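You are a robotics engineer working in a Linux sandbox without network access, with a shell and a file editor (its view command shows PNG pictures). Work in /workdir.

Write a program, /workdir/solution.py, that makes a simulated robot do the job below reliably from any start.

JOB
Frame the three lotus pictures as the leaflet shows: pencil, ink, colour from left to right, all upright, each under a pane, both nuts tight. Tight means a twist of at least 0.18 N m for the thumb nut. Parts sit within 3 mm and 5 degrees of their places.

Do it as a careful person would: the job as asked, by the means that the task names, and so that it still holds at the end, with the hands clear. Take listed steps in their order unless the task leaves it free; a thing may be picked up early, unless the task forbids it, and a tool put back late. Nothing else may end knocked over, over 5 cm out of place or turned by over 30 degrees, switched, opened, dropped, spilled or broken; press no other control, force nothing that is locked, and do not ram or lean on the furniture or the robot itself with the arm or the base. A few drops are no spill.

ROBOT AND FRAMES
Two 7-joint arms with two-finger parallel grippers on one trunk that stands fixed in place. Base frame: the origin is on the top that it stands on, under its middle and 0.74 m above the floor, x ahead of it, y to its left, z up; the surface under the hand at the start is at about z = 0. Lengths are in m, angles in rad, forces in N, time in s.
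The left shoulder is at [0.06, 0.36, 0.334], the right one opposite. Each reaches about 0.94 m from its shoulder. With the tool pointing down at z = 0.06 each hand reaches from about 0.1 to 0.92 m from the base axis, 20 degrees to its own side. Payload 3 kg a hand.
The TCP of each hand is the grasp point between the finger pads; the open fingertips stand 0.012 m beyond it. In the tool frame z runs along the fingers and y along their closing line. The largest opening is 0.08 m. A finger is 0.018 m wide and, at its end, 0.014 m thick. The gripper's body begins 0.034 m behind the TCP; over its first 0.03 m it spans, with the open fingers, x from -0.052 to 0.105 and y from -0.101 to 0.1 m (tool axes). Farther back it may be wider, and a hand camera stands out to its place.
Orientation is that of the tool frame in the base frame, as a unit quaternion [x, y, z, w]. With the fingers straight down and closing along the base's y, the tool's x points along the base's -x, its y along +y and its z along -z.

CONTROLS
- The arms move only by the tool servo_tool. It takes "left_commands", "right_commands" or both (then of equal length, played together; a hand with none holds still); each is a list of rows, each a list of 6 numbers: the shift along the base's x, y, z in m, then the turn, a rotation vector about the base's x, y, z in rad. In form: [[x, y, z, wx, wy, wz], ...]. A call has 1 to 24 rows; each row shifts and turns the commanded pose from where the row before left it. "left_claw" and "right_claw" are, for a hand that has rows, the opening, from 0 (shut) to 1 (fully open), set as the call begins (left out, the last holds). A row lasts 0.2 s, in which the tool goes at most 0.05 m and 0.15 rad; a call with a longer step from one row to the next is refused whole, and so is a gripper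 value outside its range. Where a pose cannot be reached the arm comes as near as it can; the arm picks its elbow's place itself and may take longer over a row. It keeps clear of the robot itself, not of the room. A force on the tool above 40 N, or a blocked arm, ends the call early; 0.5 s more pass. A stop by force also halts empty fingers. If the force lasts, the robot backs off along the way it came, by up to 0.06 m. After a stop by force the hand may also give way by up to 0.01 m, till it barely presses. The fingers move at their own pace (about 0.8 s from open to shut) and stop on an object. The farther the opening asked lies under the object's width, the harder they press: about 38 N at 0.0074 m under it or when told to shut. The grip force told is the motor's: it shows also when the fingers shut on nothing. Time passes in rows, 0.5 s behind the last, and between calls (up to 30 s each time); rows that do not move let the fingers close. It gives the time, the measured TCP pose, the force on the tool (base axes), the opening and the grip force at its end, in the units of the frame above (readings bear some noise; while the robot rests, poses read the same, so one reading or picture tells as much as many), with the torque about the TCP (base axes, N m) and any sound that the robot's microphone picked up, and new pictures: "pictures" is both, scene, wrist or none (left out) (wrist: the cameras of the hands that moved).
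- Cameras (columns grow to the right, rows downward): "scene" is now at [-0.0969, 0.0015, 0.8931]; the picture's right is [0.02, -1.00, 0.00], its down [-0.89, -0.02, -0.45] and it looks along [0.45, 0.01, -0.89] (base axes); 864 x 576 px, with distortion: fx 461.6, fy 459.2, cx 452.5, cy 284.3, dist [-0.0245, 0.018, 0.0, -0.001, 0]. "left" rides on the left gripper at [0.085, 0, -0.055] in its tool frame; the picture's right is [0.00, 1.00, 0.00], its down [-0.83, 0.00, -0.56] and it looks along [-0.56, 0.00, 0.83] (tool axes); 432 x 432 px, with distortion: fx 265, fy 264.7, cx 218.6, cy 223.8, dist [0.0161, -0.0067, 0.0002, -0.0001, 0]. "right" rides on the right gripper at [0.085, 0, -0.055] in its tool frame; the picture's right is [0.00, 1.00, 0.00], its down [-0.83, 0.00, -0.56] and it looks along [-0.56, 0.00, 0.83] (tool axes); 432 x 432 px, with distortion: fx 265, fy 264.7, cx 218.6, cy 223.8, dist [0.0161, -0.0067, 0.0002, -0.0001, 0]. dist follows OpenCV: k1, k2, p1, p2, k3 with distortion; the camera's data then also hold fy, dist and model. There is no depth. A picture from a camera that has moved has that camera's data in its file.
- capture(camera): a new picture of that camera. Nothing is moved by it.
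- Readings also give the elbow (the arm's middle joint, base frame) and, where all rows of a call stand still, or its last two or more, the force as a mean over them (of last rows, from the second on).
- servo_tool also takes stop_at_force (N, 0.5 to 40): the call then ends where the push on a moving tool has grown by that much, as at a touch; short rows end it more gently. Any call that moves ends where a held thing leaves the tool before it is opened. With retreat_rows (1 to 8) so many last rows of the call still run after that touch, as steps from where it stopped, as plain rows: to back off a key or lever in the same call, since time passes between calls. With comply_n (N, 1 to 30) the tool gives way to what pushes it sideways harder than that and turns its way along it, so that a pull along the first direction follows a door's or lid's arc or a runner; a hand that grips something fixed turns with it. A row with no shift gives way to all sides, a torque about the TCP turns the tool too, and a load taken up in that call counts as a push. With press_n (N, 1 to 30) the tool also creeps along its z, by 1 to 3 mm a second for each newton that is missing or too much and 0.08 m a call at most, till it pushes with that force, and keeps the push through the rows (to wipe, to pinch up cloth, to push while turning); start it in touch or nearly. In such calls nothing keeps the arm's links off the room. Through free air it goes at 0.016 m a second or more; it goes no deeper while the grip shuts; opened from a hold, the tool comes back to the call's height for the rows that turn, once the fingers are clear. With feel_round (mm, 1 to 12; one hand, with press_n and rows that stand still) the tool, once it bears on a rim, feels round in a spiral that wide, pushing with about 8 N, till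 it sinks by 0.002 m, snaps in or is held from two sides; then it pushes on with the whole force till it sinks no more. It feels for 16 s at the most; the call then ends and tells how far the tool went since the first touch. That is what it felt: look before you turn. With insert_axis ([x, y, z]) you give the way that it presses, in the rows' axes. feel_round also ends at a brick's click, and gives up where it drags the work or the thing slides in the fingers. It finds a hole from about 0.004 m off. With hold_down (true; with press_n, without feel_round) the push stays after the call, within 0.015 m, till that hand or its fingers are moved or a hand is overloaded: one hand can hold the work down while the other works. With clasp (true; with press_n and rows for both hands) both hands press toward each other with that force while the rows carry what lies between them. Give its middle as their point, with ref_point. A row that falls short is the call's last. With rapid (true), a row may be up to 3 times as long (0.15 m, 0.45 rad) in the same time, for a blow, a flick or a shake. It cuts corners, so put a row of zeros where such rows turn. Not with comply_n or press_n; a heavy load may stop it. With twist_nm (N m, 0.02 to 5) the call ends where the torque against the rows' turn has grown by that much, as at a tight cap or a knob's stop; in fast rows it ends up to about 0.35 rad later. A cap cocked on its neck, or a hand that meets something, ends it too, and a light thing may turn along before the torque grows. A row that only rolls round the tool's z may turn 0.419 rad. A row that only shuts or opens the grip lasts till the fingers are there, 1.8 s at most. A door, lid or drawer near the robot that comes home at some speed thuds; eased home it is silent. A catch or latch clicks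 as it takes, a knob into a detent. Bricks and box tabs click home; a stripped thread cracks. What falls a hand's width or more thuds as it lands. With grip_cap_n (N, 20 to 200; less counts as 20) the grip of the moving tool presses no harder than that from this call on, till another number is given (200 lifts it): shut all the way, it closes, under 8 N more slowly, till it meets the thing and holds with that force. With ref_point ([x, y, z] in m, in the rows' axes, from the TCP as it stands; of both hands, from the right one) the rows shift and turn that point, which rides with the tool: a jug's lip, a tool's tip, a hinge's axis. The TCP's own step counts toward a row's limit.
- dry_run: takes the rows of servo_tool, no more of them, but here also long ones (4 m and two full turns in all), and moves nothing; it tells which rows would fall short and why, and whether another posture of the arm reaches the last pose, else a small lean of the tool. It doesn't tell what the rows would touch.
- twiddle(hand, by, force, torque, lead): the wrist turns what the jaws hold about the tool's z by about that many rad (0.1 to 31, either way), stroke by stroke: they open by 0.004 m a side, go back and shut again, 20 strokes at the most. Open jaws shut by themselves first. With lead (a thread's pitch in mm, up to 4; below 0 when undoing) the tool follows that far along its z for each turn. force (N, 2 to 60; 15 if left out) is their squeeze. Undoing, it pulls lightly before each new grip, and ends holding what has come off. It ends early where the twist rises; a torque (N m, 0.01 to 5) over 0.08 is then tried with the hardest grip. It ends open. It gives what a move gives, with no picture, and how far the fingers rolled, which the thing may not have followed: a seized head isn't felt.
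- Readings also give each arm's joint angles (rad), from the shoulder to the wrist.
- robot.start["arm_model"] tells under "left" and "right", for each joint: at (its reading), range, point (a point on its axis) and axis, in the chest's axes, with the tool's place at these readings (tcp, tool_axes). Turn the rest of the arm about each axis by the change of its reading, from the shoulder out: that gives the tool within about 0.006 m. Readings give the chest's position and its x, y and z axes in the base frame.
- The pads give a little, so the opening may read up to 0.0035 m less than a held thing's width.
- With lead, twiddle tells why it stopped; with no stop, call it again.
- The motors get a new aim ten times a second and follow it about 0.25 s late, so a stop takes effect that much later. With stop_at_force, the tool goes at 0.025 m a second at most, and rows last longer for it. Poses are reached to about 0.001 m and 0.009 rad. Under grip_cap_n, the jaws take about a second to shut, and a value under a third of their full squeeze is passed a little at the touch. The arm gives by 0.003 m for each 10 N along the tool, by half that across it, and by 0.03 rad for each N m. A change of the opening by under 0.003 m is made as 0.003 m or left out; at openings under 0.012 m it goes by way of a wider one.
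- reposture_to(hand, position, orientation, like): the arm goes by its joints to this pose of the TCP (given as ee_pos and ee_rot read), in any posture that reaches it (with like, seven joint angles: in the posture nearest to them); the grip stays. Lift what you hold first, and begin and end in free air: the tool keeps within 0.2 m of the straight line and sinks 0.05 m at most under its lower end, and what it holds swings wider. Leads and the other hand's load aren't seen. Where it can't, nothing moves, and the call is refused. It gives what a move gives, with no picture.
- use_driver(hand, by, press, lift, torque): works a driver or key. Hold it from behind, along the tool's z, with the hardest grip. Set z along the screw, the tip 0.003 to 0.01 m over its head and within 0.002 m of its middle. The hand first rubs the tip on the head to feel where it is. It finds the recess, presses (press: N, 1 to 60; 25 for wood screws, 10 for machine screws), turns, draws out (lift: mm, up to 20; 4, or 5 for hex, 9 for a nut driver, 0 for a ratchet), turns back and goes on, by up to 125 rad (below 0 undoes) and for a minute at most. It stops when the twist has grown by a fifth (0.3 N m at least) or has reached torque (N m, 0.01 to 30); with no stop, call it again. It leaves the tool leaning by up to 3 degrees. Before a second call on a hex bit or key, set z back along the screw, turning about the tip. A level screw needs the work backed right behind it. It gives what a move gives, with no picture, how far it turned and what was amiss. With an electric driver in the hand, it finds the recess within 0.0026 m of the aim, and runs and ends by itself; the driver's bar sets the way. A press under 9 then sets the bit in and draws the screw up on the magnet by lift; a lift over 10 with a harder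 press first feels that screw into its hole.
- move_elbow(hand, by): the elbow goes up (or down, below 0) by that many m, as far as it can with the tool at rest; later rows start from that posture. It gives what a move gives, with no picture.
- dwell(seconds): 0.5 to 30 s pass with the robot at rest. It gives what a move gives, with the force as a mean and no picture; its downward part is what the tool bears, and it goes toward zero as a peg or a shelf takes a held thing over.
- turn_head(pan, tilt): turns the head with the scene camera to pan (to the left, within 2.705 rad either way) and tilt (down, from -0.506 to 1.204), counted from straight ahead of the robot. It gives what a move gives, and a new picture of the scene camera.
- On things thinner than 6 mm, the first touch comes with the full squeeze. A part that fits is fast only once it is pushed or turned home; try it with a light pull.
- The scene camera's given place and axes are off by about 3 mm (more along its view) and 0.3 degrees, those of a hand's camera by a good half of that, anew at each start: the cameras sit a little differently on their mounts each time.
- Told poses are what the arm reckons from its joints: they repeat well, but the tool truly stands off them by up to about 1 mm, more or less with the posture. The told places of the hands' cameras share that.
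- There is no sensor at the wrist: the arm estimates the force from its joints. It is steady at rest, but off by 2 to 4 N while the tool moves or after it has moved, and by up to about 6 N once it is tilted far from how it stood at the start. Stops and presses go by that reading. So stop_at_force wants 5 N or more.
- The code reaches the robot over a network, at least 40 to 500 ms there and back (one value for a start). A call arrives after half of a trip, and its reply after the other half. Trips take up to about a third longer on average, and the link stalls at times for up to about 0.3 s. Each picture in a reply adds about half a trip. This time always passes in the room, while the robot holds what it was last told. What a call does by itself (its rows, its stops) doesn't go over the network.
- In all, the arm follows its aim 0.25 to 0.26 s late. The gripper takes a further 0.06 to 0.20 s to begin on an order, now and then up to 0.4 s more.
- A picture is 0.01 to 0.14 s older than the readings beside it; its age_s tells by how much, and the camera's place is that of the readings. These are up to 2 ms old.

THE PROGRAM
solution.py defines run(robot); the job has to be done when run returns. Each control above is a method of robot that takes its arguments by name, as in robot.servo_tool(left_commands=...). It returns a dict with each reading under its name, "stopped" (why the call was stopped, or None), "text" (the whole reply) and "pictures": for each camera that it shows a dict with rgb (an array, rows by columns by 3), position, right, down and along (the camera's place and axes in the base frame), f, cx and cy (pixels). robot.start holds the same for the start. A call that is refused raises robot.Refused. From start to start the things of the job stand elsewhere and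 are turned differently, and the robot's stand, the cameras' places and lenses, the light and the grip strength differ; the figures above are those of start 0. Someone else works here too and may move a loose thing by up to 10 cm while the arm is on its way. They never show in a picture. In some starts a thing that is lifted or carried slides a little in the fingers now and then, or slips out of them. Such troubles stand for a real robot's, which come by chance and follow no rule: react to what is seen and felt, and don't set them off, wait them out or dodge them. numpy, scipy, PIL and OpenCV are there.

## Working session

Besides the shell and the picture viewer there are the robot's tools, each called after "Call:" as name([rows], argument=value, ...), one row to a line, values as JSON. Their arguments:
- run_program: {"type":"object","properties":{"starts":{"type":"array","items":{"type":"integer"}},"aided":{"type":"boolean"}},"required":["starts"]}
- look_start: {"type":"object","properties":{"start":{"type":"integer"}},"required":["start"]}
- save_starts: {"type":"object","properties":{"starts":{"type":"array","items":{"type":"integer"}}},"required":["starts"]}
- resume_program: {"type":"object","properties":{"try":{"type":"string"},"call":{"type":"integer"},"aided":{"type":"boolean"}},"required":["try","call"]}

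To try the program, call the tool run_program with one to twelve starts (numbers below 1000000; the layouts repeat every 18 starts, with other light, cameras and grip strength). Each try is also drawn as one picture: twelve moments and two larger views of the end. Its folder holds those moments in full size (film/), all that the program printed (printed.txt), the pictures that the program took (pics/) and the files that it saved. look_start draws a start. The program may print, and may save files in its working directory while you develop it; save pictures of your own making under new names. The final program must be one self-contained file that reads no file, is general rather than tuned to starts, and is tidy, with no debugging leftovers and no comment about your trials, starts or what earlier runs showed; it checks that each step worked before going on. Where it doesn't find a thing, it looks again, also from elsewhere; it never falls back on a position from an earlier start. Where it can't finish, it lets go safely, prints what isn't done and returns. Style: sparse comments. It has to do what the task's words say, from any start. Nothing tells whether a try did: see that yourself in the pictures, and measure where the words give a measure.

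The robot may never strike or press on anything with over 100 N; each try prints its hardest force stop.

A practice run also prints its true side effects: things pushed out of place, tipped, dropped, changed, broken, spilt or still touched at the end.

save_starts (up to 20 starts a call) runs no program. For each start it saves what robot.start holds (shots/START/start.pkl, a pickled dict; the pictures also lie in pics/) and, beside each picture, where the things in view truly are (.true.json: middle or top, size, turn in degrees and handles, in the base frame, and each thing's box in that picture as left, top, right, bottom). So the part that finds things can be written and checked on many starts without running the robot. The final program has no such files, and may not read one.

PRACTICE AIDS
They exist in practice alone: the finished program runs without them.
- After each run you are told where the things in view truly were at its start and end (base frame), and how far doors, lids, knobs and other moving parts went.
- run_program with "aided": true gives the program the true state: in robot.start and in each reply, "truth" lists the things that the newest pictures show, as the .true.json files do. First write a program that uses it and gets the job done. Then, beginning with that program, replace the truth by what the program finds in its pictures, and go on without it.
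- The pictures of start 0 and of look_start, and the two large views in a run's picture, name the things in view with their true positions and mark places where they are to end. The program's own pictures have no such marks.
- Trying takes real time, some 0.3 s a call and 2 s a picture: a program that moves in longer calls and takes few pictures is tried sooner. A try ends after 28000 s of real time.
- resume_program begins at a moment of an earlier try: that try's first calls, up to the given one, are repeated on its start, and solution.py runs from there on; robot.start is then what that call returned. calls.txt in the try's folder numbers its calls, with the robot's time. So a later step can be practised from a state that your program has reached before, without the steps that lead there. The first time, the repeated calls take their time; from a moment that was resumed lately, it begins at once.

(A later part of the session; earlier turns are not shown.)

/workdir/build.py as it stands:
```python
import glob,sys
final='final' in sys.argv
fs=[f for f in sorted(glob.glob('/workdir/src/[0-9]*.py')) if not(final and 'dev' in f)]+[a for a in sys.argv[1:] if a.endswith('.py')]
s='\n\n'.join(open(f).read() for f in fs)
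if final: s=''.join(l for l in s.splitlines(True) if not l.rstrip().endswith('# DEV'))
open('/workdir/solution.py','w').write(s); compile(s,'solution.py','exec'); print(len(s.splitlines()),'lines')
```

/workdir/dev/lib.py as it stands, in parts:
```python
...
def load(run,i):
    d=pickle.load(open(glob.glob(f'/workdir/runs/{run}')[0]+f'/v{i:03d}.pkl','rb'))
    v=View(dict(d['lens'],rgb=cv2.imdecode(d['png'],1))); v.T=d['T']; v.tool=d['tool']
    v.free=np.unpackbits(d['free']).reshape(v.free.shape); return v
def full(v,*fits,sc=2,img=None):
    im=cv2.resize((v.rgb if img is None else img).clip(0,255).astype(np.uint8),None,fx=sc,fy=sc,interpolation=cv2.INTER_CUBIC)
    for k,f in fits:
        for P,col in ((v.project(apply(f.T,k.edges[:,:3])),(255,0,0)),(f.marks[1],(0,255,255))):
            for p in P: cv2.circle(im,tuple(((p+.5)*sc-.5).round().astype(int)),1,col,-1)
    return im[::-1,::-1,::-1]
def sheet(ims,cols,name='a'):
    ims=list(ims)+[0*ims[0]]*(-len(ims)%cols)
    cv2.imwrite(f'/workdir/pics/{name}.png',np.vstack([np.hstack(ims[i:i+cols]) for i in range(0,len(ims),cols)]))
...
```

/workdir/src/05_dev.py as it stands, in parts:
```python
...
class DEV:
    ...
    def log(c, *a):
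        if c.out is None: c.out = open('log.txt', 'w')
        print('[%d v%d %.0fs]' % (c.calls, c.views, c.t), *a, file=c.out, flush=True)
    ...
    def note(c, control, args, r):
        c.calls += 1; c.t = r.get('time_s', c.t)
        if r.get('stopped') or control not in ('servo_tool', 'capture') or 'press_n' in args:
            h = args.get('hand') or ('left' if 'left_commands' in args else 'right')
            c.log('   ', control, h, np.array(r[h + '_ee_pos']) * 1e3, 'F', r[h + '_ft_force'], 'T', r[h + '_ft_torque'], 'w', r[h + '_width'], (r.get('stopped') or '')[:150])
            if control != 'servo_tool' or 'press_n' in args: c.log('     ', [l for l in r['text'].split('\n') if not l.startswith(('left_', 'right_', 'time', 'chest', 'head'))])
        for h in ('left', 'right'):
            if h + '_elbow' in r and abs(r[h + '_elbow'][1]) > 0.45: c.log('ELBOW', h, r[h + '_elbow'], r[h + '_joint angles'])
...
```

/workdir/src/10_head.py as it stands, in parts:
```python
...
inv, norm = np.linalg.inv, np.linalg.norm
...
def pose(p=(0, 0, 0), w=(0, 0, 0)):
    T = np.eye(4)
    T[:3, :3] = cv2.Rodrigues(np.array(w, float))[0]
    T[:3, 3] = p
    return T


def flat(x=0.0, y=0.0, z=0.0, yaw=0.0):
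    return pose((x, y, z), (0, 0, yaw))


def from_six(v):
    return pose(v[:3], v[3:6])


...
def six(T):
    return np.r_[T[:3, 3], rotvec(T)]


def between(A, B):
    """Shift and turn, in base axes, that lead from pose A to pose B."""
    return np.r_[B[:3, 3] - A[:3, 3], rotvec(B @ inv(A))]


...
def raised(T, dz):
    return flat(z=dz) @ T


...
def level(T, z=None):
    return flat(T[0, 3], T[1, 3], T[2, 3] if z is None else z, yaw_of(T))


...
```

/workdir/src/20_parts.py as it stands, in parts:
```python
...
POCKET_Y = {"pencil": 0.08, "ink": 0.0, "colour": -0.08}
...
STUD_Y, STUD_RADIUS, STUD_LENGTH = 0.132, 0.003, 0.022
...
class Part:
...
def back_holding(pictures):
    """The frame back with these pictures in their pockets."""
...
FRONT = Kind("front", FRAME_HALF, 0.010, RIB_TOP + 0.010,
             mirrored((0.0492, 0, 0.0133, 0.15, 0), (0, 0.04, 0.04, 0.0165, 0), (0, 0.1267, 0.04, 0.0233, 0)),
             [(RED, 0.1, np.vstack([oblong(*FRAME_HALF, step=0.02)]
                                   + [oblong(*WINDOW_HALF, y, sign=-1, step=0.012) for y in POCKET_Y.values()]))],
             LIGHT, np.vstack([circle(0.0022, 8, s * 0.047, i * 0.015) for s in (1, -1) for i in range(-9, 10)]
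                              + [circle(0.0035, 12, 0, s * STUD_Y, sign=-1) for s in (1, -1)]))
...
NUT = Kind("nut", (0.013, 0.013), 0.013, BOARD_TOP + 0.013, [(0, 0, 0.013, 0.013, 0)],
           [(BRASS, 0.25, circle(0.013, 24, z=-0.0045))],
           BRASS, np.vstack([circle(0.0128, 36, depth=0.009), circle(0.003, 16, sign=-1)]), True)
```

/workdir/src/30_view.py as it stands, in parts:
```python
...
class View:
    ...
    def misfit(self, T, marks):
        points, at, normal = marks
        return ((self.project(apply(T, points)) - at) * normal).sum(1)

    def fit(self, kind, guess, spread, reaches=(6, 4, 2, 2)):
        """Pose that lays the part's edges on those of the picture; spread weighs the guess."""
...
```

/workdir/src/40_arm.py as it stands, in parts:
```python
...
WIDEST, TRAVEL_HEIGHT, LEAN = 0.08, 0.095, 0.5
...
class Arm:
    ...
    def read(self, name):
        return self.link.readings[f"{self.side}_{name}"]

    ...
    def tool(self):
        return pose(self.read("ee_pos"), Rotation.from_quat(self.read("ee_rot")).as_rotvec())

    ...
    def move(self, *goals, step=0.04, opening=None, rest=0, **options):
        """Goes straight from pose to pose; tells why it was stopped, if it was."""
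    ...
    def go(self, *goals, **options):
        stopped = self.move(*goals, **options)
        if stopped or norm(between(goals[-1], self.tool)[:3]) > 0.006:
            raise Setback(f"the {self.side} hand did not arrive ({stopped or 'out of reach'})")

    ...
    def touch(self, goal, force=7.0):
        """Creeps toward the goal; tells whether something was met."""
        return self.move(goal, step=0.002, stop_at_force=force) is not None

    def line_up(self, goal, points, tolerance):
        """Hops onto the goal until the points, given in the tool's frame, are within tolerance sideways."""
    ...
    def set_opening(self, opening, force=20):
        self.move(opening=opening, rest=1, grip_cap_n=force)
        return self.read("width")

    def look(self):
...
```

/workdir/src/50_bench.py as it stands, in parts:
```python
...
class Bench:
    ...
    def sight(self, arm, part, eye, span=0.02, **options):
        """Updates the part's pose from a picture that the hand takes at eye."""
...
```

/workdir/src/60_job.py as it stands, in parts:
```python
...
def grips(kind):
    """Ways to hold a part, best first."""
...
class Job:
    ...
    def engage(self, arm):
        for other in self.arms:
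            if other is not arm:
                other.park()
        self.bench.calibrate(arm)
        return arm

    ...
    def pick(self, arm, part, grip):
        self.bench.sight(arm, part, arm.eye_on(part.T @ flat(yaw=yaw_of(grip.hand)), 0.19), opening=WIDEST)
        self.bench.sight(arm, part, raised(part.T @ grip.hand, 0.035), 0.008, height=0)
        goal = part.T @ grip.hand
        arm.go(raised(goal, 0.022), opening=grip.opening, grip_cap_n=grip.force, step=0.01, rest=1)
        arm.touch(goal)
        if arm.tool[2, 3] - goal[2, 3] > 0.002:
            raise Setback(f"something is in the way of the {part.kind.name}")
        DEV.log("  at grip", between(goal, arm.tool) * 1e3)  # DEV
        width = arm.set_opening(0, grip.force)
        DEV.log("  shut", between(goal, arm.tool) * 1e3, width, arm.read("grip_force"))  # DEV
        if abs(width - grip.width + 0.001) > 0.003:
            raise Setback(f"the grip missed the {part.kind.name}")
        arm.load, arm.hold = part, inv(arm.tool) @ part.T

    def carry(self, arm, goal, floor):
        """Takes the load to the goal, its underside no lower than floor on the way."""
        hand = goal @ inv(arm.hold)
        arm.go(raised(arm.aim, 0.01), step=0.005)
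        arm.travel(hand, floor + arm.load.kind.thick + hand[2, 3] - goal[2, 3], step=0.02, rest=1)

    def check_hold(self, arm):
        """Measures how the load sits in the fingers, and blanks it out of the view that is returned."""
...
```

View /workdir/pics/a.png

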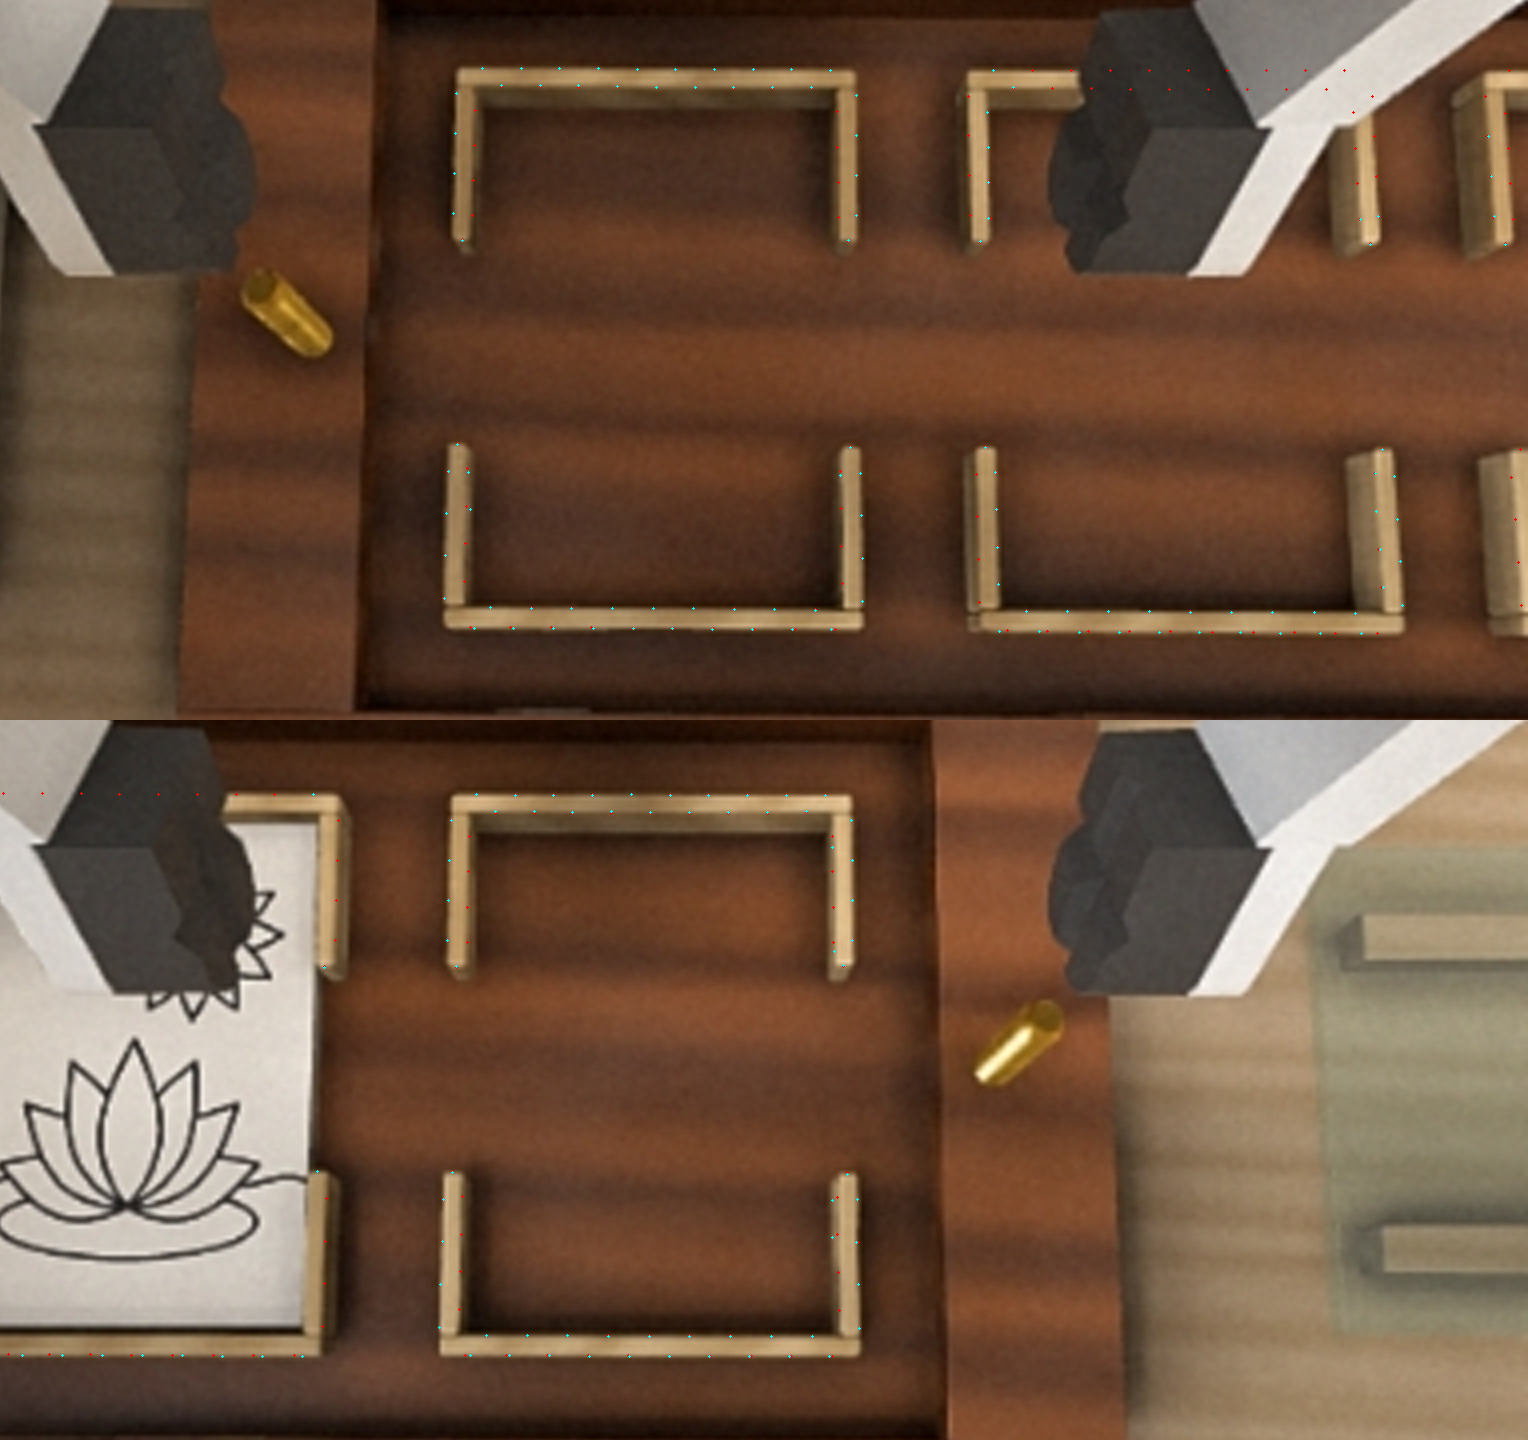

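```bash
cd /workdir/dev && cat > t1.py <<'E'
from lib import *
import dataclasses
k=back_holding(POCKET_Y)
for run,T0,ids in (('006_start2',flat(.257,.035,.027,-.020),(2,7,8,13,18,30,35)),('006_start7',flat(.2125,.0915,.027,.656),(2,3,7,8,13))):
  for i in ids:
    v=load(run,i)
    f=v.fit(k,T0,[.005,.005,2e-3,5e-3,5e-3,.1],(5,3,2,2))
    P,at,n=f.marks; c=np.round(P[:,1]/.08)
    keep=abs(P[:,2])<1e-6
    def res(x):
        Q=P.copy(); Q[:,1]+=c*x[6]
        return np.r_[v.misfit(f.T@from_six(x),(Q,at,n))[keep],x[3:5]/.02]
    s=least_squares(res,np.zeros(7),x_scale=1e-3); print(run,i,six(f.T)*1e3,s.x*1e3,s.fun.std())
ims=[]
for run,i in (('006_start2',39),('006_start2',53),('006_start7',51)):
    v=load(run,i)
    for w,g in (((-1,1,0),300),((-1,0,1),200),((-.5,1,-.5),700)):
        im=cv2.GaussianBlur(v.log@np.float32(w),(0,0),1); im=(im-np.median(im[200:,130:300]))*g+128
        ims.append(full(v,img=np.dstack([im]*3),sc=2)[:500,200:660])
    ims.append(full(v,sc=2)[:500,200:660])
sheet(ims,4)
E
python t1.py
```

```text
006_start2 2 [255.62  35.4   25.29   1.43   1.71 -20.4 ] [ 0.02 -0.02 -0.24  0.76  1.38  0.12  0.13] 0.12034546223282237
006_start2 7 [256.04  35.34  25.28   1.18   2.47 -20.75] [ 0.04 -0.01 -0.14  0.17  1.86  0.11  0.14] 0.0778571145807054
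006_start2 8 [258.06  34.6   27.2   -0.31  -1.4  -20.36] [ 0.05 -0.2  -0.25  2.78 -1.3   0.73  0.19] 0.1127655941374032
006_start2 13 [258.13  35.08  27.16   2.33  -0.31 -20.14] [ 0.02 -0.01 -0.08  0.06 -0.81 -0.72  0.07] 0.1001807938971936
006_start2 18 [258.    35.36  27.22   2.6    0.61 -19.78] [ 0.06  0.11 -0.09 -0.13 -1.79 -1.01  0.13] 0.14436276720765148
006_start2 30 [258.    36.21  25.53   0.19   0.34 -18.97] [-0.01  0.01 -0.12 -0.1  -0.22 -0.02  0.01] 0.11090961502551312
006_start2 35 [257.82  36.59  25.46  -0.14  -0.71 -18.97] [ 0.01  0.01 -0.12 -0.06 -0.65  0.05  0.11] 0.09464986659048782
006_start7 2 [212.47  90.77  28.55  -1.72  -0.28 655.13] [ 0.07  0.    0.35 -0.52  2.63  0.15 -0.28] 0.07582554838441354
006_start7 3 [212.06  90.67  28.02  -1.09   2.59 654.99] [ 0.04  0.01  0.24  0.04  0.64 -0.02 -0.24] 0.10062556339737326
006_start7 7 [212.76  91.17  27.99  -3.52   0.91 655.44] [ 0.05  0.02 -0.   -0.05  3.41  0.14 -0.02] 0.10611728279238927
006_start7 8 [213.01  92.91  27.87   0.63  -0.41 655.93] [ 0.02  0.04 -0.23 -0.45  0.07  0.21  0.18] 0.06575451238737201
006_start7 13 [213.01  93.4   27.95   0.74  -0.51 656.39] [-0.01 -0.01 -0.25 -0.41  0.33 -0.16  0.35] 0.11903331743502425
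```

View /workdir/pics/a.png

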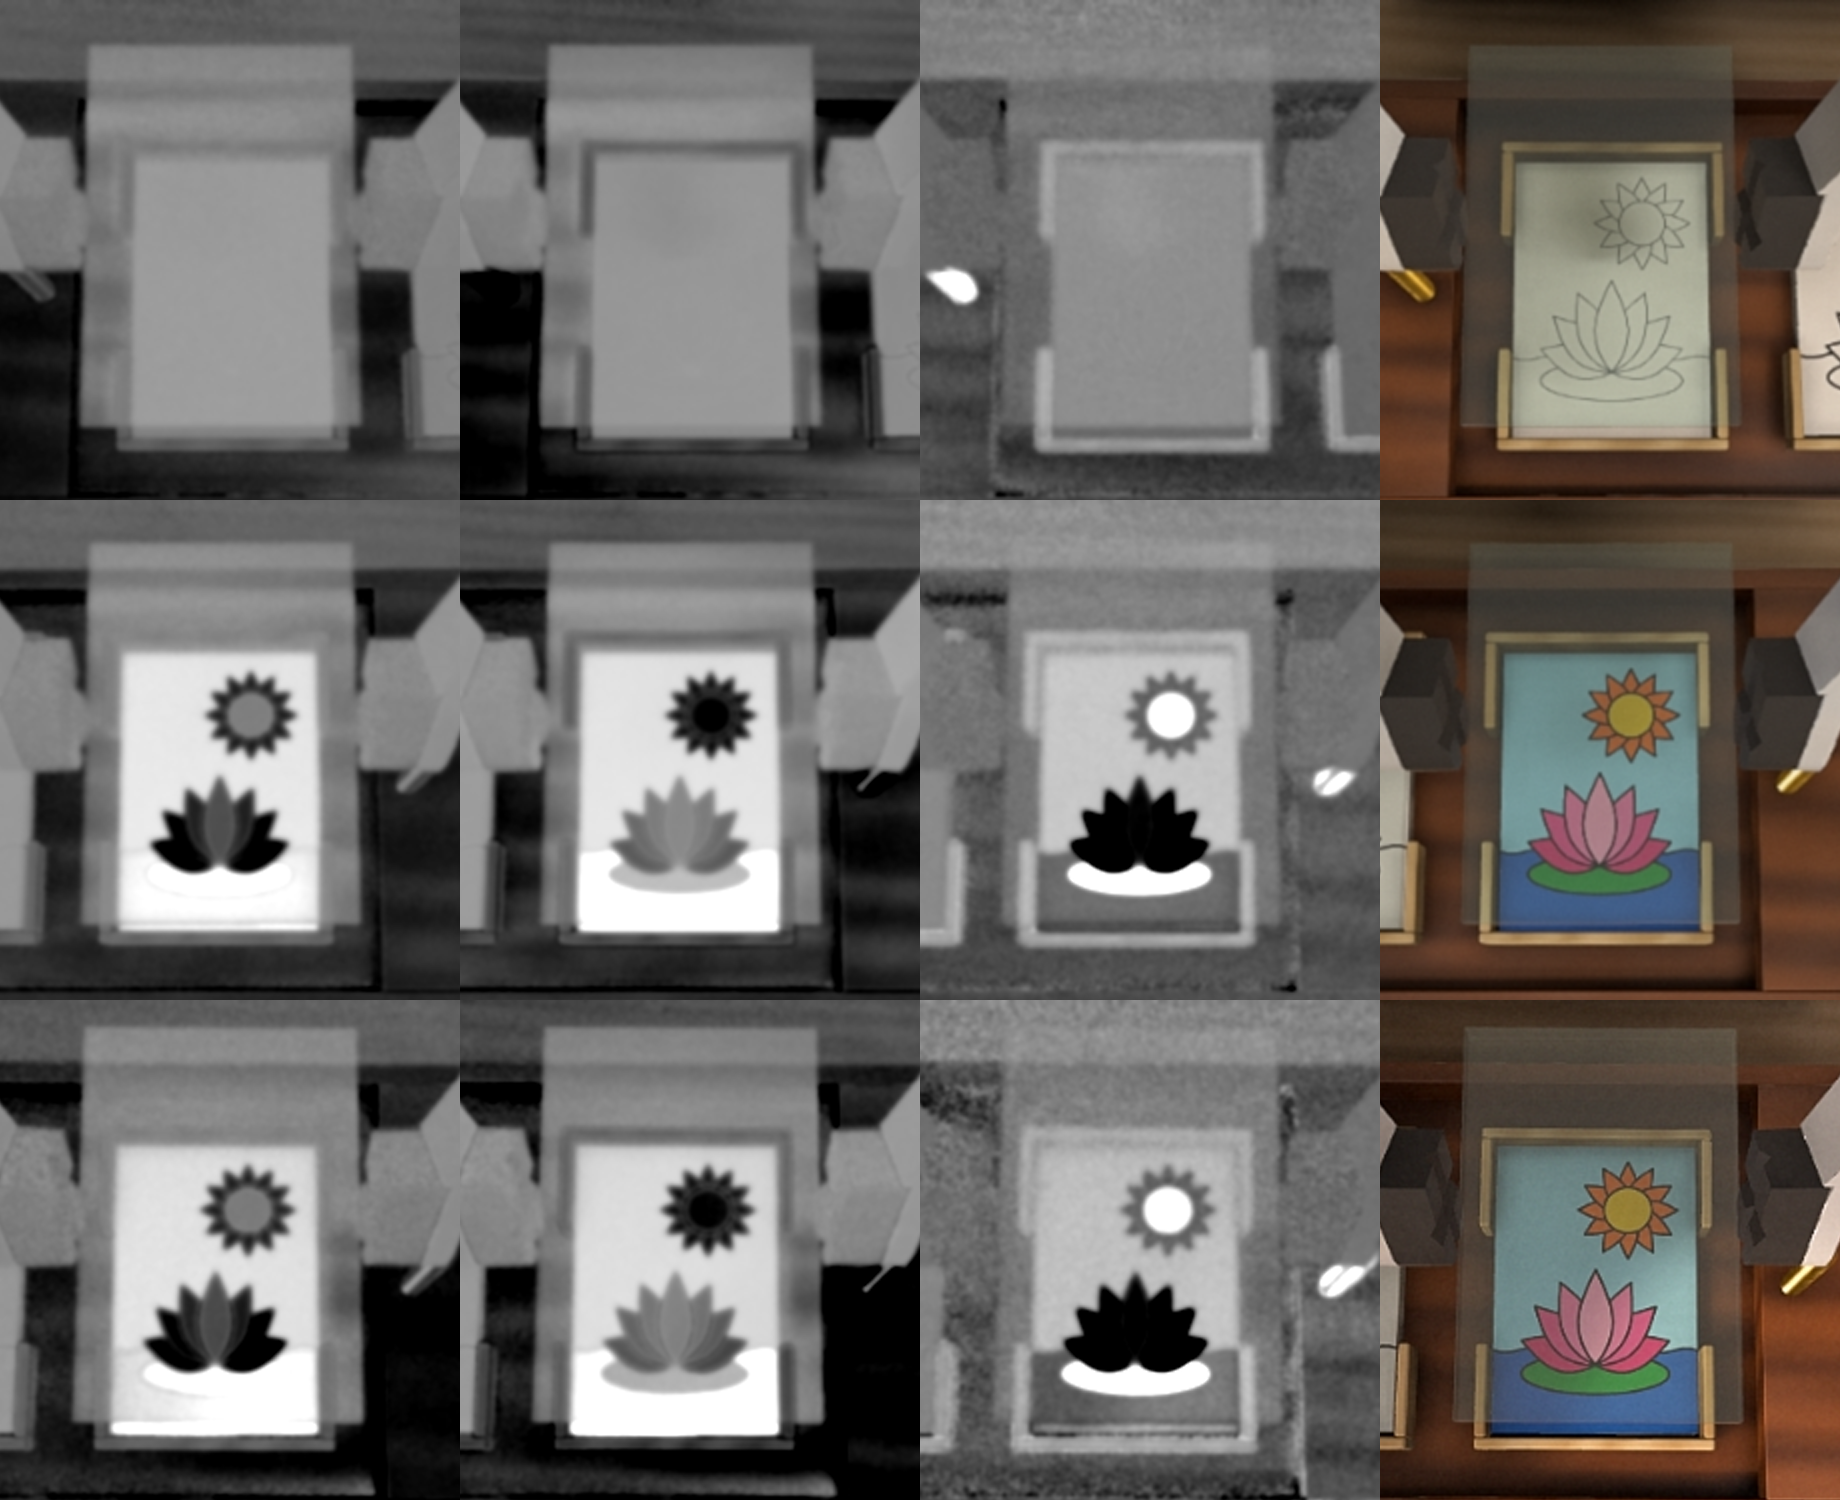

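```bash
cd /workdir && tail -3 runs/006_start2/calls.txt | cut -c1-200; cat > dev/x_nut.py <<'E'
def run(robot):
    robot.start.update(robot.servo_tool(left_commands=[[0]*6], right_commands=[[0]*6], pictures='both'))
    job = Job(robot); bench = job.bench; L, R = job.arms
    L.mount_error = from_six(np.array([-0.6, 1.35, -1.77, -2.96, 0.7, -1.12])*1e-3)
    R.mount_error = from_six(np.array([-1.39, 0.08, -2.16, 1.23, 1.1, 0.37])*1e-3)
    L.calibrated = R.calibrated = True
    front = Part(FRONT, flat(.258, .036, .037, -.02))
    for arm, p, off in ((L, (.348, .38), 0), (R, (.37, -.327), 0.0015)):
        job.engage(arm)
        nut = Part(NUT, flat(*p, .021)); grip = grips(NUT)[0]
        seat = flat(0, -arm.sign*STUD_Y, 0.012 + NUT.thick)
        bench.sight(arm, front, raised(front.T @ seat @ grip.hand, 0.04), opening=WIDEST)
        job.pick(arm, nut, grip)
        job.carry(arm, raised(level(front.T) @ seat, 0.015), 0.06)
        job.check_hold(arm)
        DEV.log('hold in tool', six(arm.hold)*1e3)
        goal = flat(off) @ level(front.T) @ seat @ inv(arm.hold)
        arm.line_up(raised(goal, 0.002), [arm.hold[:3, 3]], 0.0003)
        arm.look()
        arm.touch(raised(arm.aim, -0.016), 6)
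        DEV.log('touch', between(goal, arm.tool)*1e3)
        arm.look()
        arm.move(rest=4, press_n=5)
        DEV.log('press', between(goal, arm.tool)*1e3)
        if off:
            arm.move(rest=4, press_n=6, feel_round=3)
            DEV.log('feel', between(goal, arm.tool)*1e3)
        for by in (3, 6.3, 12.6, 25, 31):
            r = job.link('twiddle', hand=arm.side, by=by, lead=1.0, torque=0.26)
            DEV.log('twiddled', between(goal, arm.tool)*1e3)
            v = arm.look()
            T = level(pose(arm.tool[:3, 3] - [0, 0, 0.002]))
            f = v.fit(NUT, T, [.0005, .001, .005, .01, .01, 1e-4], (14, 9, 6, 4, 2))
            DEV.log('nut', six(f.T)*1e3, f.support)
            if r['stopped'] or 'twist' in r['text'].split('time_s')[0]: break
        arm.aim = arm.tool
        arm.set_opening(0.04)
        arm.go(raised(arm.aim, 0.06), opening=0.06)
        bench.sight(arm, front, arm.aim)
E
python build.py dev/x_nut.py
```

```text
270 389.2 s servo_tool
271 390.7 s servo_tool
272 390.8 s capture
858 lines
```

Call:
resume_program(try="006_start2", call=271)

```text
start 2: the program crashed; ended at 412 s after 13 calls; force stops 0; side effects: frame nut0 is still touched; picture: runs/007_start2/film.png
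truly, at the start (base frame, m): frame back middle [0.258, 0.035, 0.029], turned -91.0 degrees; pencil picture middle [0.392, 0.247, 0.017], turned -91.0 degrees; acrylic pane middle [0.384, -0.183, 0.017], turned -91.0 degrees; ink picture middle [0.264, 0.355, 0.017], turned -91.0 degrees; acrylic pane middle [0.252, -0.285, 0.017], turned -91.0 degrees; colour picture middle [0.262, 0.25, 0.017], turned -91.0 degrees; acrylic pane middle [0.254, -0.18, 0.017], turned -91.0 degrees; frame front middle [0.423, 0.031, 0.02], turned -91.0 degrees; thumb nut middle [0.348, 0.38, 0.015], turned 79.0 degrees; thumb nut middle [0.37, -0.327, 0.015], turned 20.0 degrees; framing leaflet middle [0.623, -0.037, 0.133], turned -90.0 degrees; framing board middle [0.343, 0.033, 0.008], turned -91.0 degrees
truly, at the end (base frame, m): frame back middle [0.259, 0.035, 0.029], turned -91.0 degrees; pencil picture middle [0.26, 0.116, 0.022], turned -91.0 degrees; acrylic pane middle [0.257, -0.045, 0.026], turned -91.0 degrees; ink picture middle [0.259, 0.035, 0.022], turned -91.0 degrees; acrylic pane middle [0.259, 0.036, 0.026], turned -91.0 degrees; colour picture middle [0.256, -0.046, 0.022], turned -91.0 degrees; acrylic pane middle [0.26, 0.115, 0.026], turned -91.0 degrees; frame front middle [0.258, 0.036, 0.032], turned -91.0 degrees; thumb nut middle [0.348, 0.38, 0.056], turned 78.0 degrees; thumb nut middle [0.37, -0.327, 0.015], turned 20.0 degrees; framing board middle [0.343, 0.033, 0.008], turned -91.0 degrees
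Traceback (most recent call last):
  File "solution.py", line 833, in run
    job.carry(arm, raised(level(front.T) @ seat, 0.015), 0.06)
    ~~~~~~~~~^^^^^^^^^^^^^^^^^^^^^^^^^^^^^^^^^^^^^^^^^^^^^^^^^
  File "solution.py", line 737, in carry
    arm.travel(hand, floor + arm.load.kind.thick + hand[2, 3] - goal[2, 3], step=0.02, rest=1)
    ~~~~~~~~~~^^^^^^^^^^^^^^^^^^^^^^^^^^^^^^^^^^^^^^^^^^^^^^^^^^^^^^^^^^^^^^^^^^^^^^^^^^^^^^^^
  File "solution.py", line 518, in travel
    self.go(up, *map(self.unfolded, across[1:-1]), over, goal, step=step, **options)
    ~~~~~~~^^^^^^^^^^^^^^^^^^^^^^^^^^^^^^^^^^^^^^^^^^^^^^^^^^^^^^^^^^^^^^^^^^^^^^^^^
  File "solution.py", line 509, in go
    raise Setback(f"the {self.side} hand did not arrive ({stopped or 'out of reach'})")
<run_path>.Setback: the left hand did not arrive (out of reach)
```

```bash
cd /workdir && d=$(ls -d runs/* | tail -1); echo $d; grep -v hop $d/log.txt | cut -c1-520
```

```text
runs/007_start2
[2 v1 394s]   sight left front [258.22  35.91  37.55  -1.24  -0.86 -20.64] moved [ 0.22 -0.09  0.55 -1.25 -0.85 -0.64] 0.93
[4 v2 399s]   sight left nut [347.72 380.08  20.97   0.01  -0.11   0.11] moved [-0.28  0.08 -0.03  0.01 -0.11  0.11] 1.00
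[6 v3 402s]   sight left nut [348.15 380.04  20.96  -0.    -0.03   0.13] moved [ 0.42 -0.04 -0.01 -0.02  0.09  0.01] 0.96
[8 v3 407s]   at grip [-0.65  0.06  0.94  4.    0.03  3.87]
[9 v3 408s]   shut [-0.75 -0.04  0.94  4.    0.03  3.87] 0.0248 22.0
```

```bash
cd /workdir && python - <<'E'
s=open('src/40_arm.py').read()
s=s.replace("self.go(up, *map(self.unfolded, across[1:-1]), over, goal, step=step, **options)","self.go(*map(self.unfolded, across), goal, step=step, **options)")
open('src/40_arm.py','w').write(s)
E
python build.py dev/x_nut.py
```

```text
858 lines
```

Call:
resume_program(try="006_start2", call=271)

```text
start 2: the program crashed; ended at 407 s after 9 calls; force stops 0; side effects: none; picture: runs/008_start2/film.png
truly, at the start (base frame, m): frame back middle [0.258, 0.035, 0.029], turned -91.0 degrees; pencil picture middle [0.392, 0.247, 0.017], turned -91.0 degrees; acrylic pane middle [0.384, -0.183, 0.017], turned -91.0 degrees; ink picture middle [0.264, 0.355, 0.017], turned -91.0 degrees; acrylic pane middle [0.252, -0.285, 0.017], turned -91.0 degrees; colour picture middle [0.262, 0.25, 0.017], turned -91.0 degrees; acrylic pane middle [0.254, -0.18, 0.017], turned -91.0 degrees; frame front middle [0.423, 0.031, 0.02], turned -91.0 degrees; thumb nut middle [0.348, 0.38, 0.015], turned 79.0 degrees; thumb nut middle [0.37, -0.327, 0.015], turned 20.0 degrees; framing leaflet middle [0.623, -0.037, 0.133], turned -90.0 degrees; framing board middle [0.343, 0.033, 0.008], turned -91.0 degrees
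truly, at the end (base frame, m): frame back middle [0.259, 0.035, 0.029], turned -91.0 degrees; pencil picture middle [0.26, 0.116, 0.022], turned -91.0 degrees; acrylic pane middle [0.257, -0.045, 0.026], turned -91.0 degrees; ink picture middle [0.259, 0.035, 0.022], turned -91.0 degrees; acrylic pane middle [0.259, 0.036, 0.026], turned -91.0 degrees; colour picture middle [0.256, -0.046, 0.022], turned -91.0 degrees; acrylic pane middle [0.26, 0.115, 0.026], turned -91.0 degrees; frame front middle [0.258, 0.036, 0.032], turned -91.0 degrees; thumb nut middle [0.348, 0.38, 0.015], turned 79.0 degrees; thumb nut middle [0.37, -0.327, 0.015], turned 20.0 degrees; framing board middle [0.343, 0.033, 0.008], turned -91.0 degrees
Traceback (most recent call last):
  File "solution.py", line 832, in run
    job.pick(arm, nut, grip)
    ~~~~~~~~^^^^^^^^^^^^^^^^
  File "solution.py", line 725, in pick
    raise Setback(f"something is in the way of the {part.kind.name}")
<run_path>.Setback: something is in the way of the nut
```

```bash
cd /workdir && d=$(ls -d runs/* | tail -1); echo $d; grep -v hop $d/log.txt | cut -c1-520
```

```text
runs/008_start2
[2 v1 394s]   sight left front [258.    36.1   37.51  -0.67  -0.44 -19.69] moved [-0.    0.1   0.51 -0.68 -0.44  0.31] 0.92
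[4 v2 399s]   sight left nut [347.65 380.07  20.96   0.02  -0.13   0.41] moved [-0.35  0.07 -0.04  0.02 -0.13  0.41] 0.93
[6 v3 402s]   sight left nut [348.09 379.86  20.97  -0.01  -0.03   0.4 ] moved [ 0.44 -0.21  0.01 -0.02  0.11 -0.01] 1.00
```

```bash
cd /workdir && python - <<'E'
s=open('src/05_dev.py').read()
s=s.replace("""        if r.get('stopped') or control""","""        extra = [l for l in r['text'].split('\\n') if not l.startswith(('left_', 'right_', 'time', 'chest', 'head', 'left joints', 'right joints'))]
        if control == 'servo_tool' and not r.get('stopped') and len(' '.join(extra)) > 60 and 'press_n' not in args:
            h = 'left' if 'left_commands' in args else 'right'
            c.log('    TEXT', extra, r[h + '_ee_pos'], r[h + '_joint angles'])
        if r.get('stopped') or control""")
s=s.replace("""[l for l in r['text'].split('\\n') if not l.startswith(('left_', 'right_', 'time', 'chest', 'head'))])""","extra)")
open('src/05_dev.py','w').write(s)
s=open('src/60_job.py').read()
a='''        DEV.log("  at grip", between(goal, arm.tool) * 1e3)  # DEV\n'''
s=s.replace(a,'').replace("        arm.touch(goal)\n","        arm.touch(goal)\n"+a.replace('1e3)','1e3, arm.read("joint angles"))'))
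open('src/60_job.py','w').write(s)
E
python build.py dev/x_nut.py
```

```text
862 lines
```

Call:
resume_program(try="006_start2", call=271)

```text
start 2: the program ran to its end; ended at 798 s after 73 calls; force stops 0; side effects: none; picture: runs/009_start2/film.png
truly, at the start (base frame, m): frame back middle [0.258, 0.035, 0.029], turned -91.0 degrees; pencil picture middle [0.392, 0.247, 0.017], turned -91.0 degrees; acrylic pane middle [0.384, -0.183, 0.017], turned -91.0 degrees; ink picture middle [0.264, 0.355, 0.017], turned -91.0 degrees; acrylic pane middle [0.252, -0.285, 0.017], turned -91.0 degrees; colour picture middle [0.262, 0.25, 0.017], turned -91.0 degrees; acrylic pane middle [0.254, -0.18, 0.017], turned -91.0 degrees; frame front middle [0.423, 0.031, 0.02], turned -91.0 degrees; thumb nut middle [0.348, 0.38, 0.015], turned 79.0 degrees; thumb nut middle [0.37, -0.327, 0.015], turned 20.0 degrees; framing leaflet middle [0.623, -0.037, 0.133], turned -90.0 degrees; framing board middle [0.343, 0.033, 0.008], turned -91.0 degrees
truly, at the end (base frame, m): frame back middle [0.261, 0.037, 0.029], turned -92.0 degrees; pencil picture middle [0.263, 0.118, 0.022], turned -92.0 degrees; acrylic pane middle [0.259, -0.043, 0.026], turned -92.0 degrees; ink picture middle [0.261, 0.037, 0.022], turned -92.0 degrees; acrylic pane middle [0.261, 0.037, 0.026], turned -92.0 degrees; colour picture middle [0.257, -0.043, 0.022], turned -92.0 degrees; acrylic pane middle [0.263, 0.117, 0.026], turned -92.0 degrees; frame front middle [0.26, 0.037, 0.032], turned -92.0 degrees; thumb nut middle [0.256, -0.095, 0.044], turned 46.0 degrees; thumb nut middle [0.265, 0.169, 0.044], turned 9.0 degrees; framing board middle [0.343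, 0.033, 0.008], turned -91.0 degrees; framing leaflet middle [0.623, -0.037, 0.133], turned -90.0 degrees
```

```bash
cd /workdir && d=$(ls -d runs/* | tail -1); echo $d; grep -v hop $d/log.txt | cut -c1-520
```

```text
runs/009_start2
[2 v1 394s]   sight left front [257.98  36.11  37.52  -0.77  -0.64 -19.72] moved [-0.02  0.11  0.52 -0.78 -0.63  0.28] 0.92
[4 v2 399s]   sight left nut [347.65 379.98  20.96   0.02  -0.12  -0.04] moved [-0.35 -0.02 -0.04  0.02 -0.12 -0.04] 1.00
[6 v3 402s]   sight left nut [348.   379.85  20.98  -0.03  -0.01  -0.05] moved [ 0.35 -0.13  0.02 -0.04  0.11 -0.01] 0.97
[8 v3 407s]   at grip [-0.7   0.15  1.42  2.03 -1.99  6.05] [-0.504, 0.284, 0.126, 2.848, -1.347, 0.038, 0.969]
[9 v3 408s]   shut [-0.6   0.35  1.42  4.03 -1.99  6.05] 0.0248 22.1
[13 v4 418s]   hold [-0.42  0.37  0.21  0.45  9.43  0.11] 1.00 34
[13 v4 418s] hold in tool [   -0.17    -0.       3.11     9.32 -3130.15    -5.56]
[21 v5 428s]     servo_tool left [255.2 -96.1  59.7] F [1.9, 0.6, 1.1] T [-0.08, 0.07, 0.09] w 0.0236 stopped in row 6 (left hand): the force on the tool changed by as much as was asked; the commanded pose now lies on the row's line, as far along as th
[21 v5 428s] touch [ 0.04 -0.23 -5.92 -1.4   1.48 -4.24]
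[23 v6 430s]     servo_tool left [255.2 -96.1  59.7] F [1.4, 1.3, 4.1] T [-0.08, 0.08, 0.1] w 0.0236 
[23 v6 430s]       []
[23 v6 430s] press [ 0.04 -0.23 -5.92 -1.4   1.48 -4.24]
[24 v6 438s]     twiddle left [256.5 -95.7  58.8] F [1.1, -1.4, 0.4] T [0.11, 0.1, 0.05] w 0.0376 
[24 v6 438s]       ['fingers rolled: 3.002', 'strokes: 2']
[24 v6 438s] twiddled [    1.34     0.17    -6.82    34.96     9.14 -3001.52]
[25 v7 438s] nut [256.01 -96.23  56.66   2.48  -1.65  -0.  ] 0.89601068518276
[26 v7 466s]     twiddle left [256.2 -95.1  57.3] F [1.6, 0.2, 0.9] T [-0.04, 0.05, 0.01] w 0.0376 
[26 v7 466s]       ['fingers rolled: 6.301', 'strokes: 4']
[26 v7 466s] twiddled [    1.04     0.77    -8.32    47.4      8.91 -3025.41]
[27 v8 466s] nut [256.19 -94.75  55.28   0.48   1.47   0.  ] 0.8958852587219021
[28 v8 515s]     twiddle left [255.4 -94.8  55.1] F [0.9, 0.8, 0.0] T [-0.05, -0.01, 0.06] w 0.0376 
[28 v8 515s]       ['fingers rolled: 12.601', 'strokes: 6']
[28 v8 515s] twiddled [    0.24     1.07   -10.52    54.12    11.74 -3057.27]
[29 v9 515s] nut [255.5  -94.5   53.12  -0.58   2.41   0.  ] 0.9600481877817946
[30 v9 583s]     twiddle left [256.6 -91.7  53.7] F [0.7, -1.1, -0.3] T [0.13, 0.06, -0.03] w 0.0376 the twist at the wrist rose to the torque asked for
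[30 v9 583s]       ['fingers rolled: 16.301', 'strokes: 8', 'stopped: the twist at the wrist rose to the torque asked for']
[30 v9 583s] twiddled [    1.44     4.17   -11.92    50.97    21.56 -2724.69]
[31 v10 583s] nut [255.84 -91.74  51.11   2.49  -3.58  -0.  ] 0.9094787157464126
[35 v11 587s]   sight left front [257.5   40.43  37.6   -2.53   1.36 -19.11] moved [-0.47  4.32  0.08 -1.74  2.01  0.61] 0.92
[38 v12 597s]   sight right front [257.85  39.94  37.67   2.28  -1.24 -18.92] moved [ 0.35 -0.49  0.07  4.79 -2.64  0.19] 0.90
[40 v13 601s]   sight right nut [ 370.09 -326.25   16.69   27.23  -31.55    0.  ] moved [  0.09   0.75  -4.31  27.23 -31.55   0.  ] 0.97
[42 v14 604s]   sight right nut [ 370.45 -326.25   20.98    0.02   -0.04    0.45] moved [  0.36   0.     4.29 -27.22  31.5    0.45] 0.96
[44 v14 609s]   at grip [ 0.15  0.65  0.82  3.98  2.04 -0.45] [-0.354, 0.3, 0.195, 2.822, -1.117, 0.061, 0.948]
[45 v14 610s]   shut [ 0.25  0.65  0.82  3.98  2.04 -0.45] 0.0236 22.3
[49 v15 619s]   hold [-0.95  0.67  0.85 -2.61  5.28  0.02] 1.00 33
[49 v15 619s] hold in tool [    1.2      0.02     1.88    -0.71 -3138.33   -10.35]
[57 v16 628s]     servo_tool right [262.9 171.7  65. ] F [-0.5, 0.4, 1.1] T [0.09, -0.06, 0.13] w 0.0236 stopped in row 3 (right hand): the force on the tool changed by as much as was asked; the commanded pose now lies on the row's line, as far along as t
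[57 v16 628s] touch [-0.14 -0.17  0.45  1.43 -0.7  -0.63]
[59 v17 629s]     servo_tool right [263.  171.8  65. ] F [-0.7, -0.4, 3.8] T [0.07, -0.04, 0.13] w 0.0236 
[59 v17 629s]       []
[59 v17 629s] press [-0.04 -0.07  0.45  1.43 -0.7  -0.63]
[60 v17 634s]     servo_tool right [260.9 170.9  58.8] F [0.2, 0.8, 2.4] T [-0.14, 0.02, 0.14] w 0.0236 stopped in row 4 (right hand): it sank and bears again, or is held from two sides; the commanded pose is now the measured one
[60 v17 634s]       ['the right tool went since the first touch: [-0.0025, -0.0008, -0.0062]', 'stopped in row 4 (right hand): it sank and bears again, or is held from two sides; the commanded pose is now the measured one']
[60 v17 634s] feel [-2.14 -0.97 -5.75 -0.57 -0.68 -2.63]
[61 v17 650s]     twiddle right [260.6 171.   58.4] F [1.3, -1.3, -0.9] T [0.22, 0.09, 0.09] w 0.037 
[61 v17 650s]       ['fingers rolled: 3.002', 'strokes: 2']
[61 v17 650s] twiddled [  -2.44   -0.87   -6.15    5.83    6.02 -915.93]
[62 v18 650s] nut [260.57 170.35  56.76  -0.14  -1.41   0.  ] 0.7887350642895319
[63 v18 677s]     twiddle right [261.1 170.5  57.7] F [1.2, 1.4, 0.1] T [-0.14, -0.11, 0.03] w 0.0389 
[63 v18 677s]       ['fingers rolled: 6.301', 'strokes: 3']
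[63 v18 677s] twiddled [  -1.94   -1.37   -6.85    1.72    1.97 -936.53]
[64 v19 677s] nut [261.01 170.43  55.51  -1.1   -1.25   0.  ] 0.7935033471126377
[65 v19 726s]     twiddle right [262.9 168.8  56.2] F [1.3, 0.1, 1.6] T [0.12, 0.0, 0.03] w 0.0385 
[65 v19 726s]       ['fingers rolled: 12.601', 'strokes: 5']
[65 v19 726s] twiddled [  -0.14   -3.07   -8.35   -2.35   -2.06 -977.73]
[66 v20 726s] nut [262.46 169.38  53.14  -3.14  -1.27   0.  ] 0.7742725778818684
[67 v20 794s]     twiddle right [264.6 168.8  54.5] F [3.4, 1.4, -0.7] T [0.01, 0.32, 0.09] w 0.0376 the twist at the wrist rose to the torque asked for
[67 v20 794s]       ['fingers rolled: 15.115', 'strokes: 7', 'stopped: the twist at the wrist rose to the torque asked for']
[67 v20 794s] twiddled [   1.56   -3.07  -10.05  -18.28   -7.85 -215.25]
[68 v21 794s] nut [264.78 168.91  51.     0.3   -0.32  -0.  ] 0.6860444674964833
[72 v22 798s]   sight right front [260.25  36.94  37.64   0.1   -1.   -34.72] moved [  2.4   -3.    -0.03  -2.17   0.27 -15.8 ] 0.91
```

```bash
cd /workdir && grep -n twiddle runs/009_start2/calls.txt; cat > dev/x_nut.py <<'E'
def run(robot):
    robot.start.update(robot.servo_tool(left_commands=[[0]*6], right_commands=[[0]*6], pictures='both'))
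    job = Job(robot); bench = job.bench; L, R = job.arms
    arm = L
    def truth():
        r = job.link('capture', camera='left')
        DEV.log([t for t in r['truth'] if 'nut' in t['name'] or 'back' in t['name']])
    r = job.link('twiddle', hand=arm.side, by=31, lead=1.0)
    truth()
    arm.aim = arm.tool
    DEV.log(r['text'])
    DEV.log([k for k in r])
    arm.set_opening(0, 200)
    arm.move(rest=6, press_n=12)
    T0 = arm.tool
    for d in [0.04]*16 + [-0.04]*14:
        job.link.readings.update(robot.servo_tool(left_commands=[[0,0,0,0,0,-d],[0]*6,[0]*6], press_n=12, hold_down=True))
        r = job.link.readings
        DEV.log(d, between(T0, arm.tool)*1e3, arm.read('ft_force'), arm.read('ft_torque'), arm.read('width'), arm.read('grip_force'), r['stopped'], [l for l in r['text'].split('\n') if 'sound' in l or 'heard' in l])
    truth()
E
python build.py dev/x_nut.py
```

```text
296:296 438.2 s twiddle
298:298 466.1 s twiddle
300:300 514.6 s twiddle
302:302 582.9 s twiddle
333:333 649.7 s twiddle
335:335 677.0 s twiddle
337:337 726.1 s twiddle
339:339 794.0 s twiddle
843 lines
```

Call:
resume_program(try="009_start2", call=300, aided=true)

```text
start 2: the program ran to its end; ended at 631 s after 36 calls; force stops 0; side effects: frame nut0 is still touched; picture: runs/010_start2/film.png
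truly, at the start (base frame, m): frame back middle [0.258, 0.035, 0.029], turned -91.0 degrees; pencil picture middle [0.392, 0.247, 0.017], turned -91.0 degrees; acrylic pane middle [0.384, -0.183, 0.017], turned -91.0 degrees; ink picture middle [0.264, 0.355, 0.017], turned -91.0 degrees; acrylic pane middle [0.252, -0.285, 0.017], turned -91.0 degrees; colour picture middle [0.262, 0.25, 0.017], turned -91.0 degrees; acrylic pane middle [0.254, -0.18, 0.017], turned -91.0 degrees; frame front middle [0.423, 0.031, 0.02], turned -91.0 degrees; thumb nut middle [0.348, 0.38, 0.015], turned 79.0 degrees; thumb nut middle [0.37, -0.327, 0.015], turned 20.0 degrees; framing leaflet middle [0.623, -0.037, 0.133], turned -90.0 degrees; framing board middle [0.343, 0.033, 0.008], turned -91.0 degrees
truly, at the end (base frame, m): frame back middle [0.257, 0.038, 0.029], turned -90.0 degrees; pencil picture middle [0.256, 0.118, 0.022], turned -90.0 degrees; acrylic pane middle [0.258, -0.043, 0.025], turned -90.0 degrees; colour picture middle [0.258, -0.042, 0.022], turned -90.0 degrees; acrylic pane middle [0.256, 0.118, 0.025], turned -90.0 degrees; frame front middle [0.257, 0.038, 0.032], turned -90.0 degrees; thumb nut middle [0.258, -0.094, 0.044], turned 49.0 degrees; thumb nut middle [0.37, -0.327, 0.015], turned 20.0 degrees; framing board middle [0.343, 0.033, 0.008], turned -91.0 degrees; framing leaflet middle [0.623, -0.037, 0.133], turned -90.0 degrees
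```

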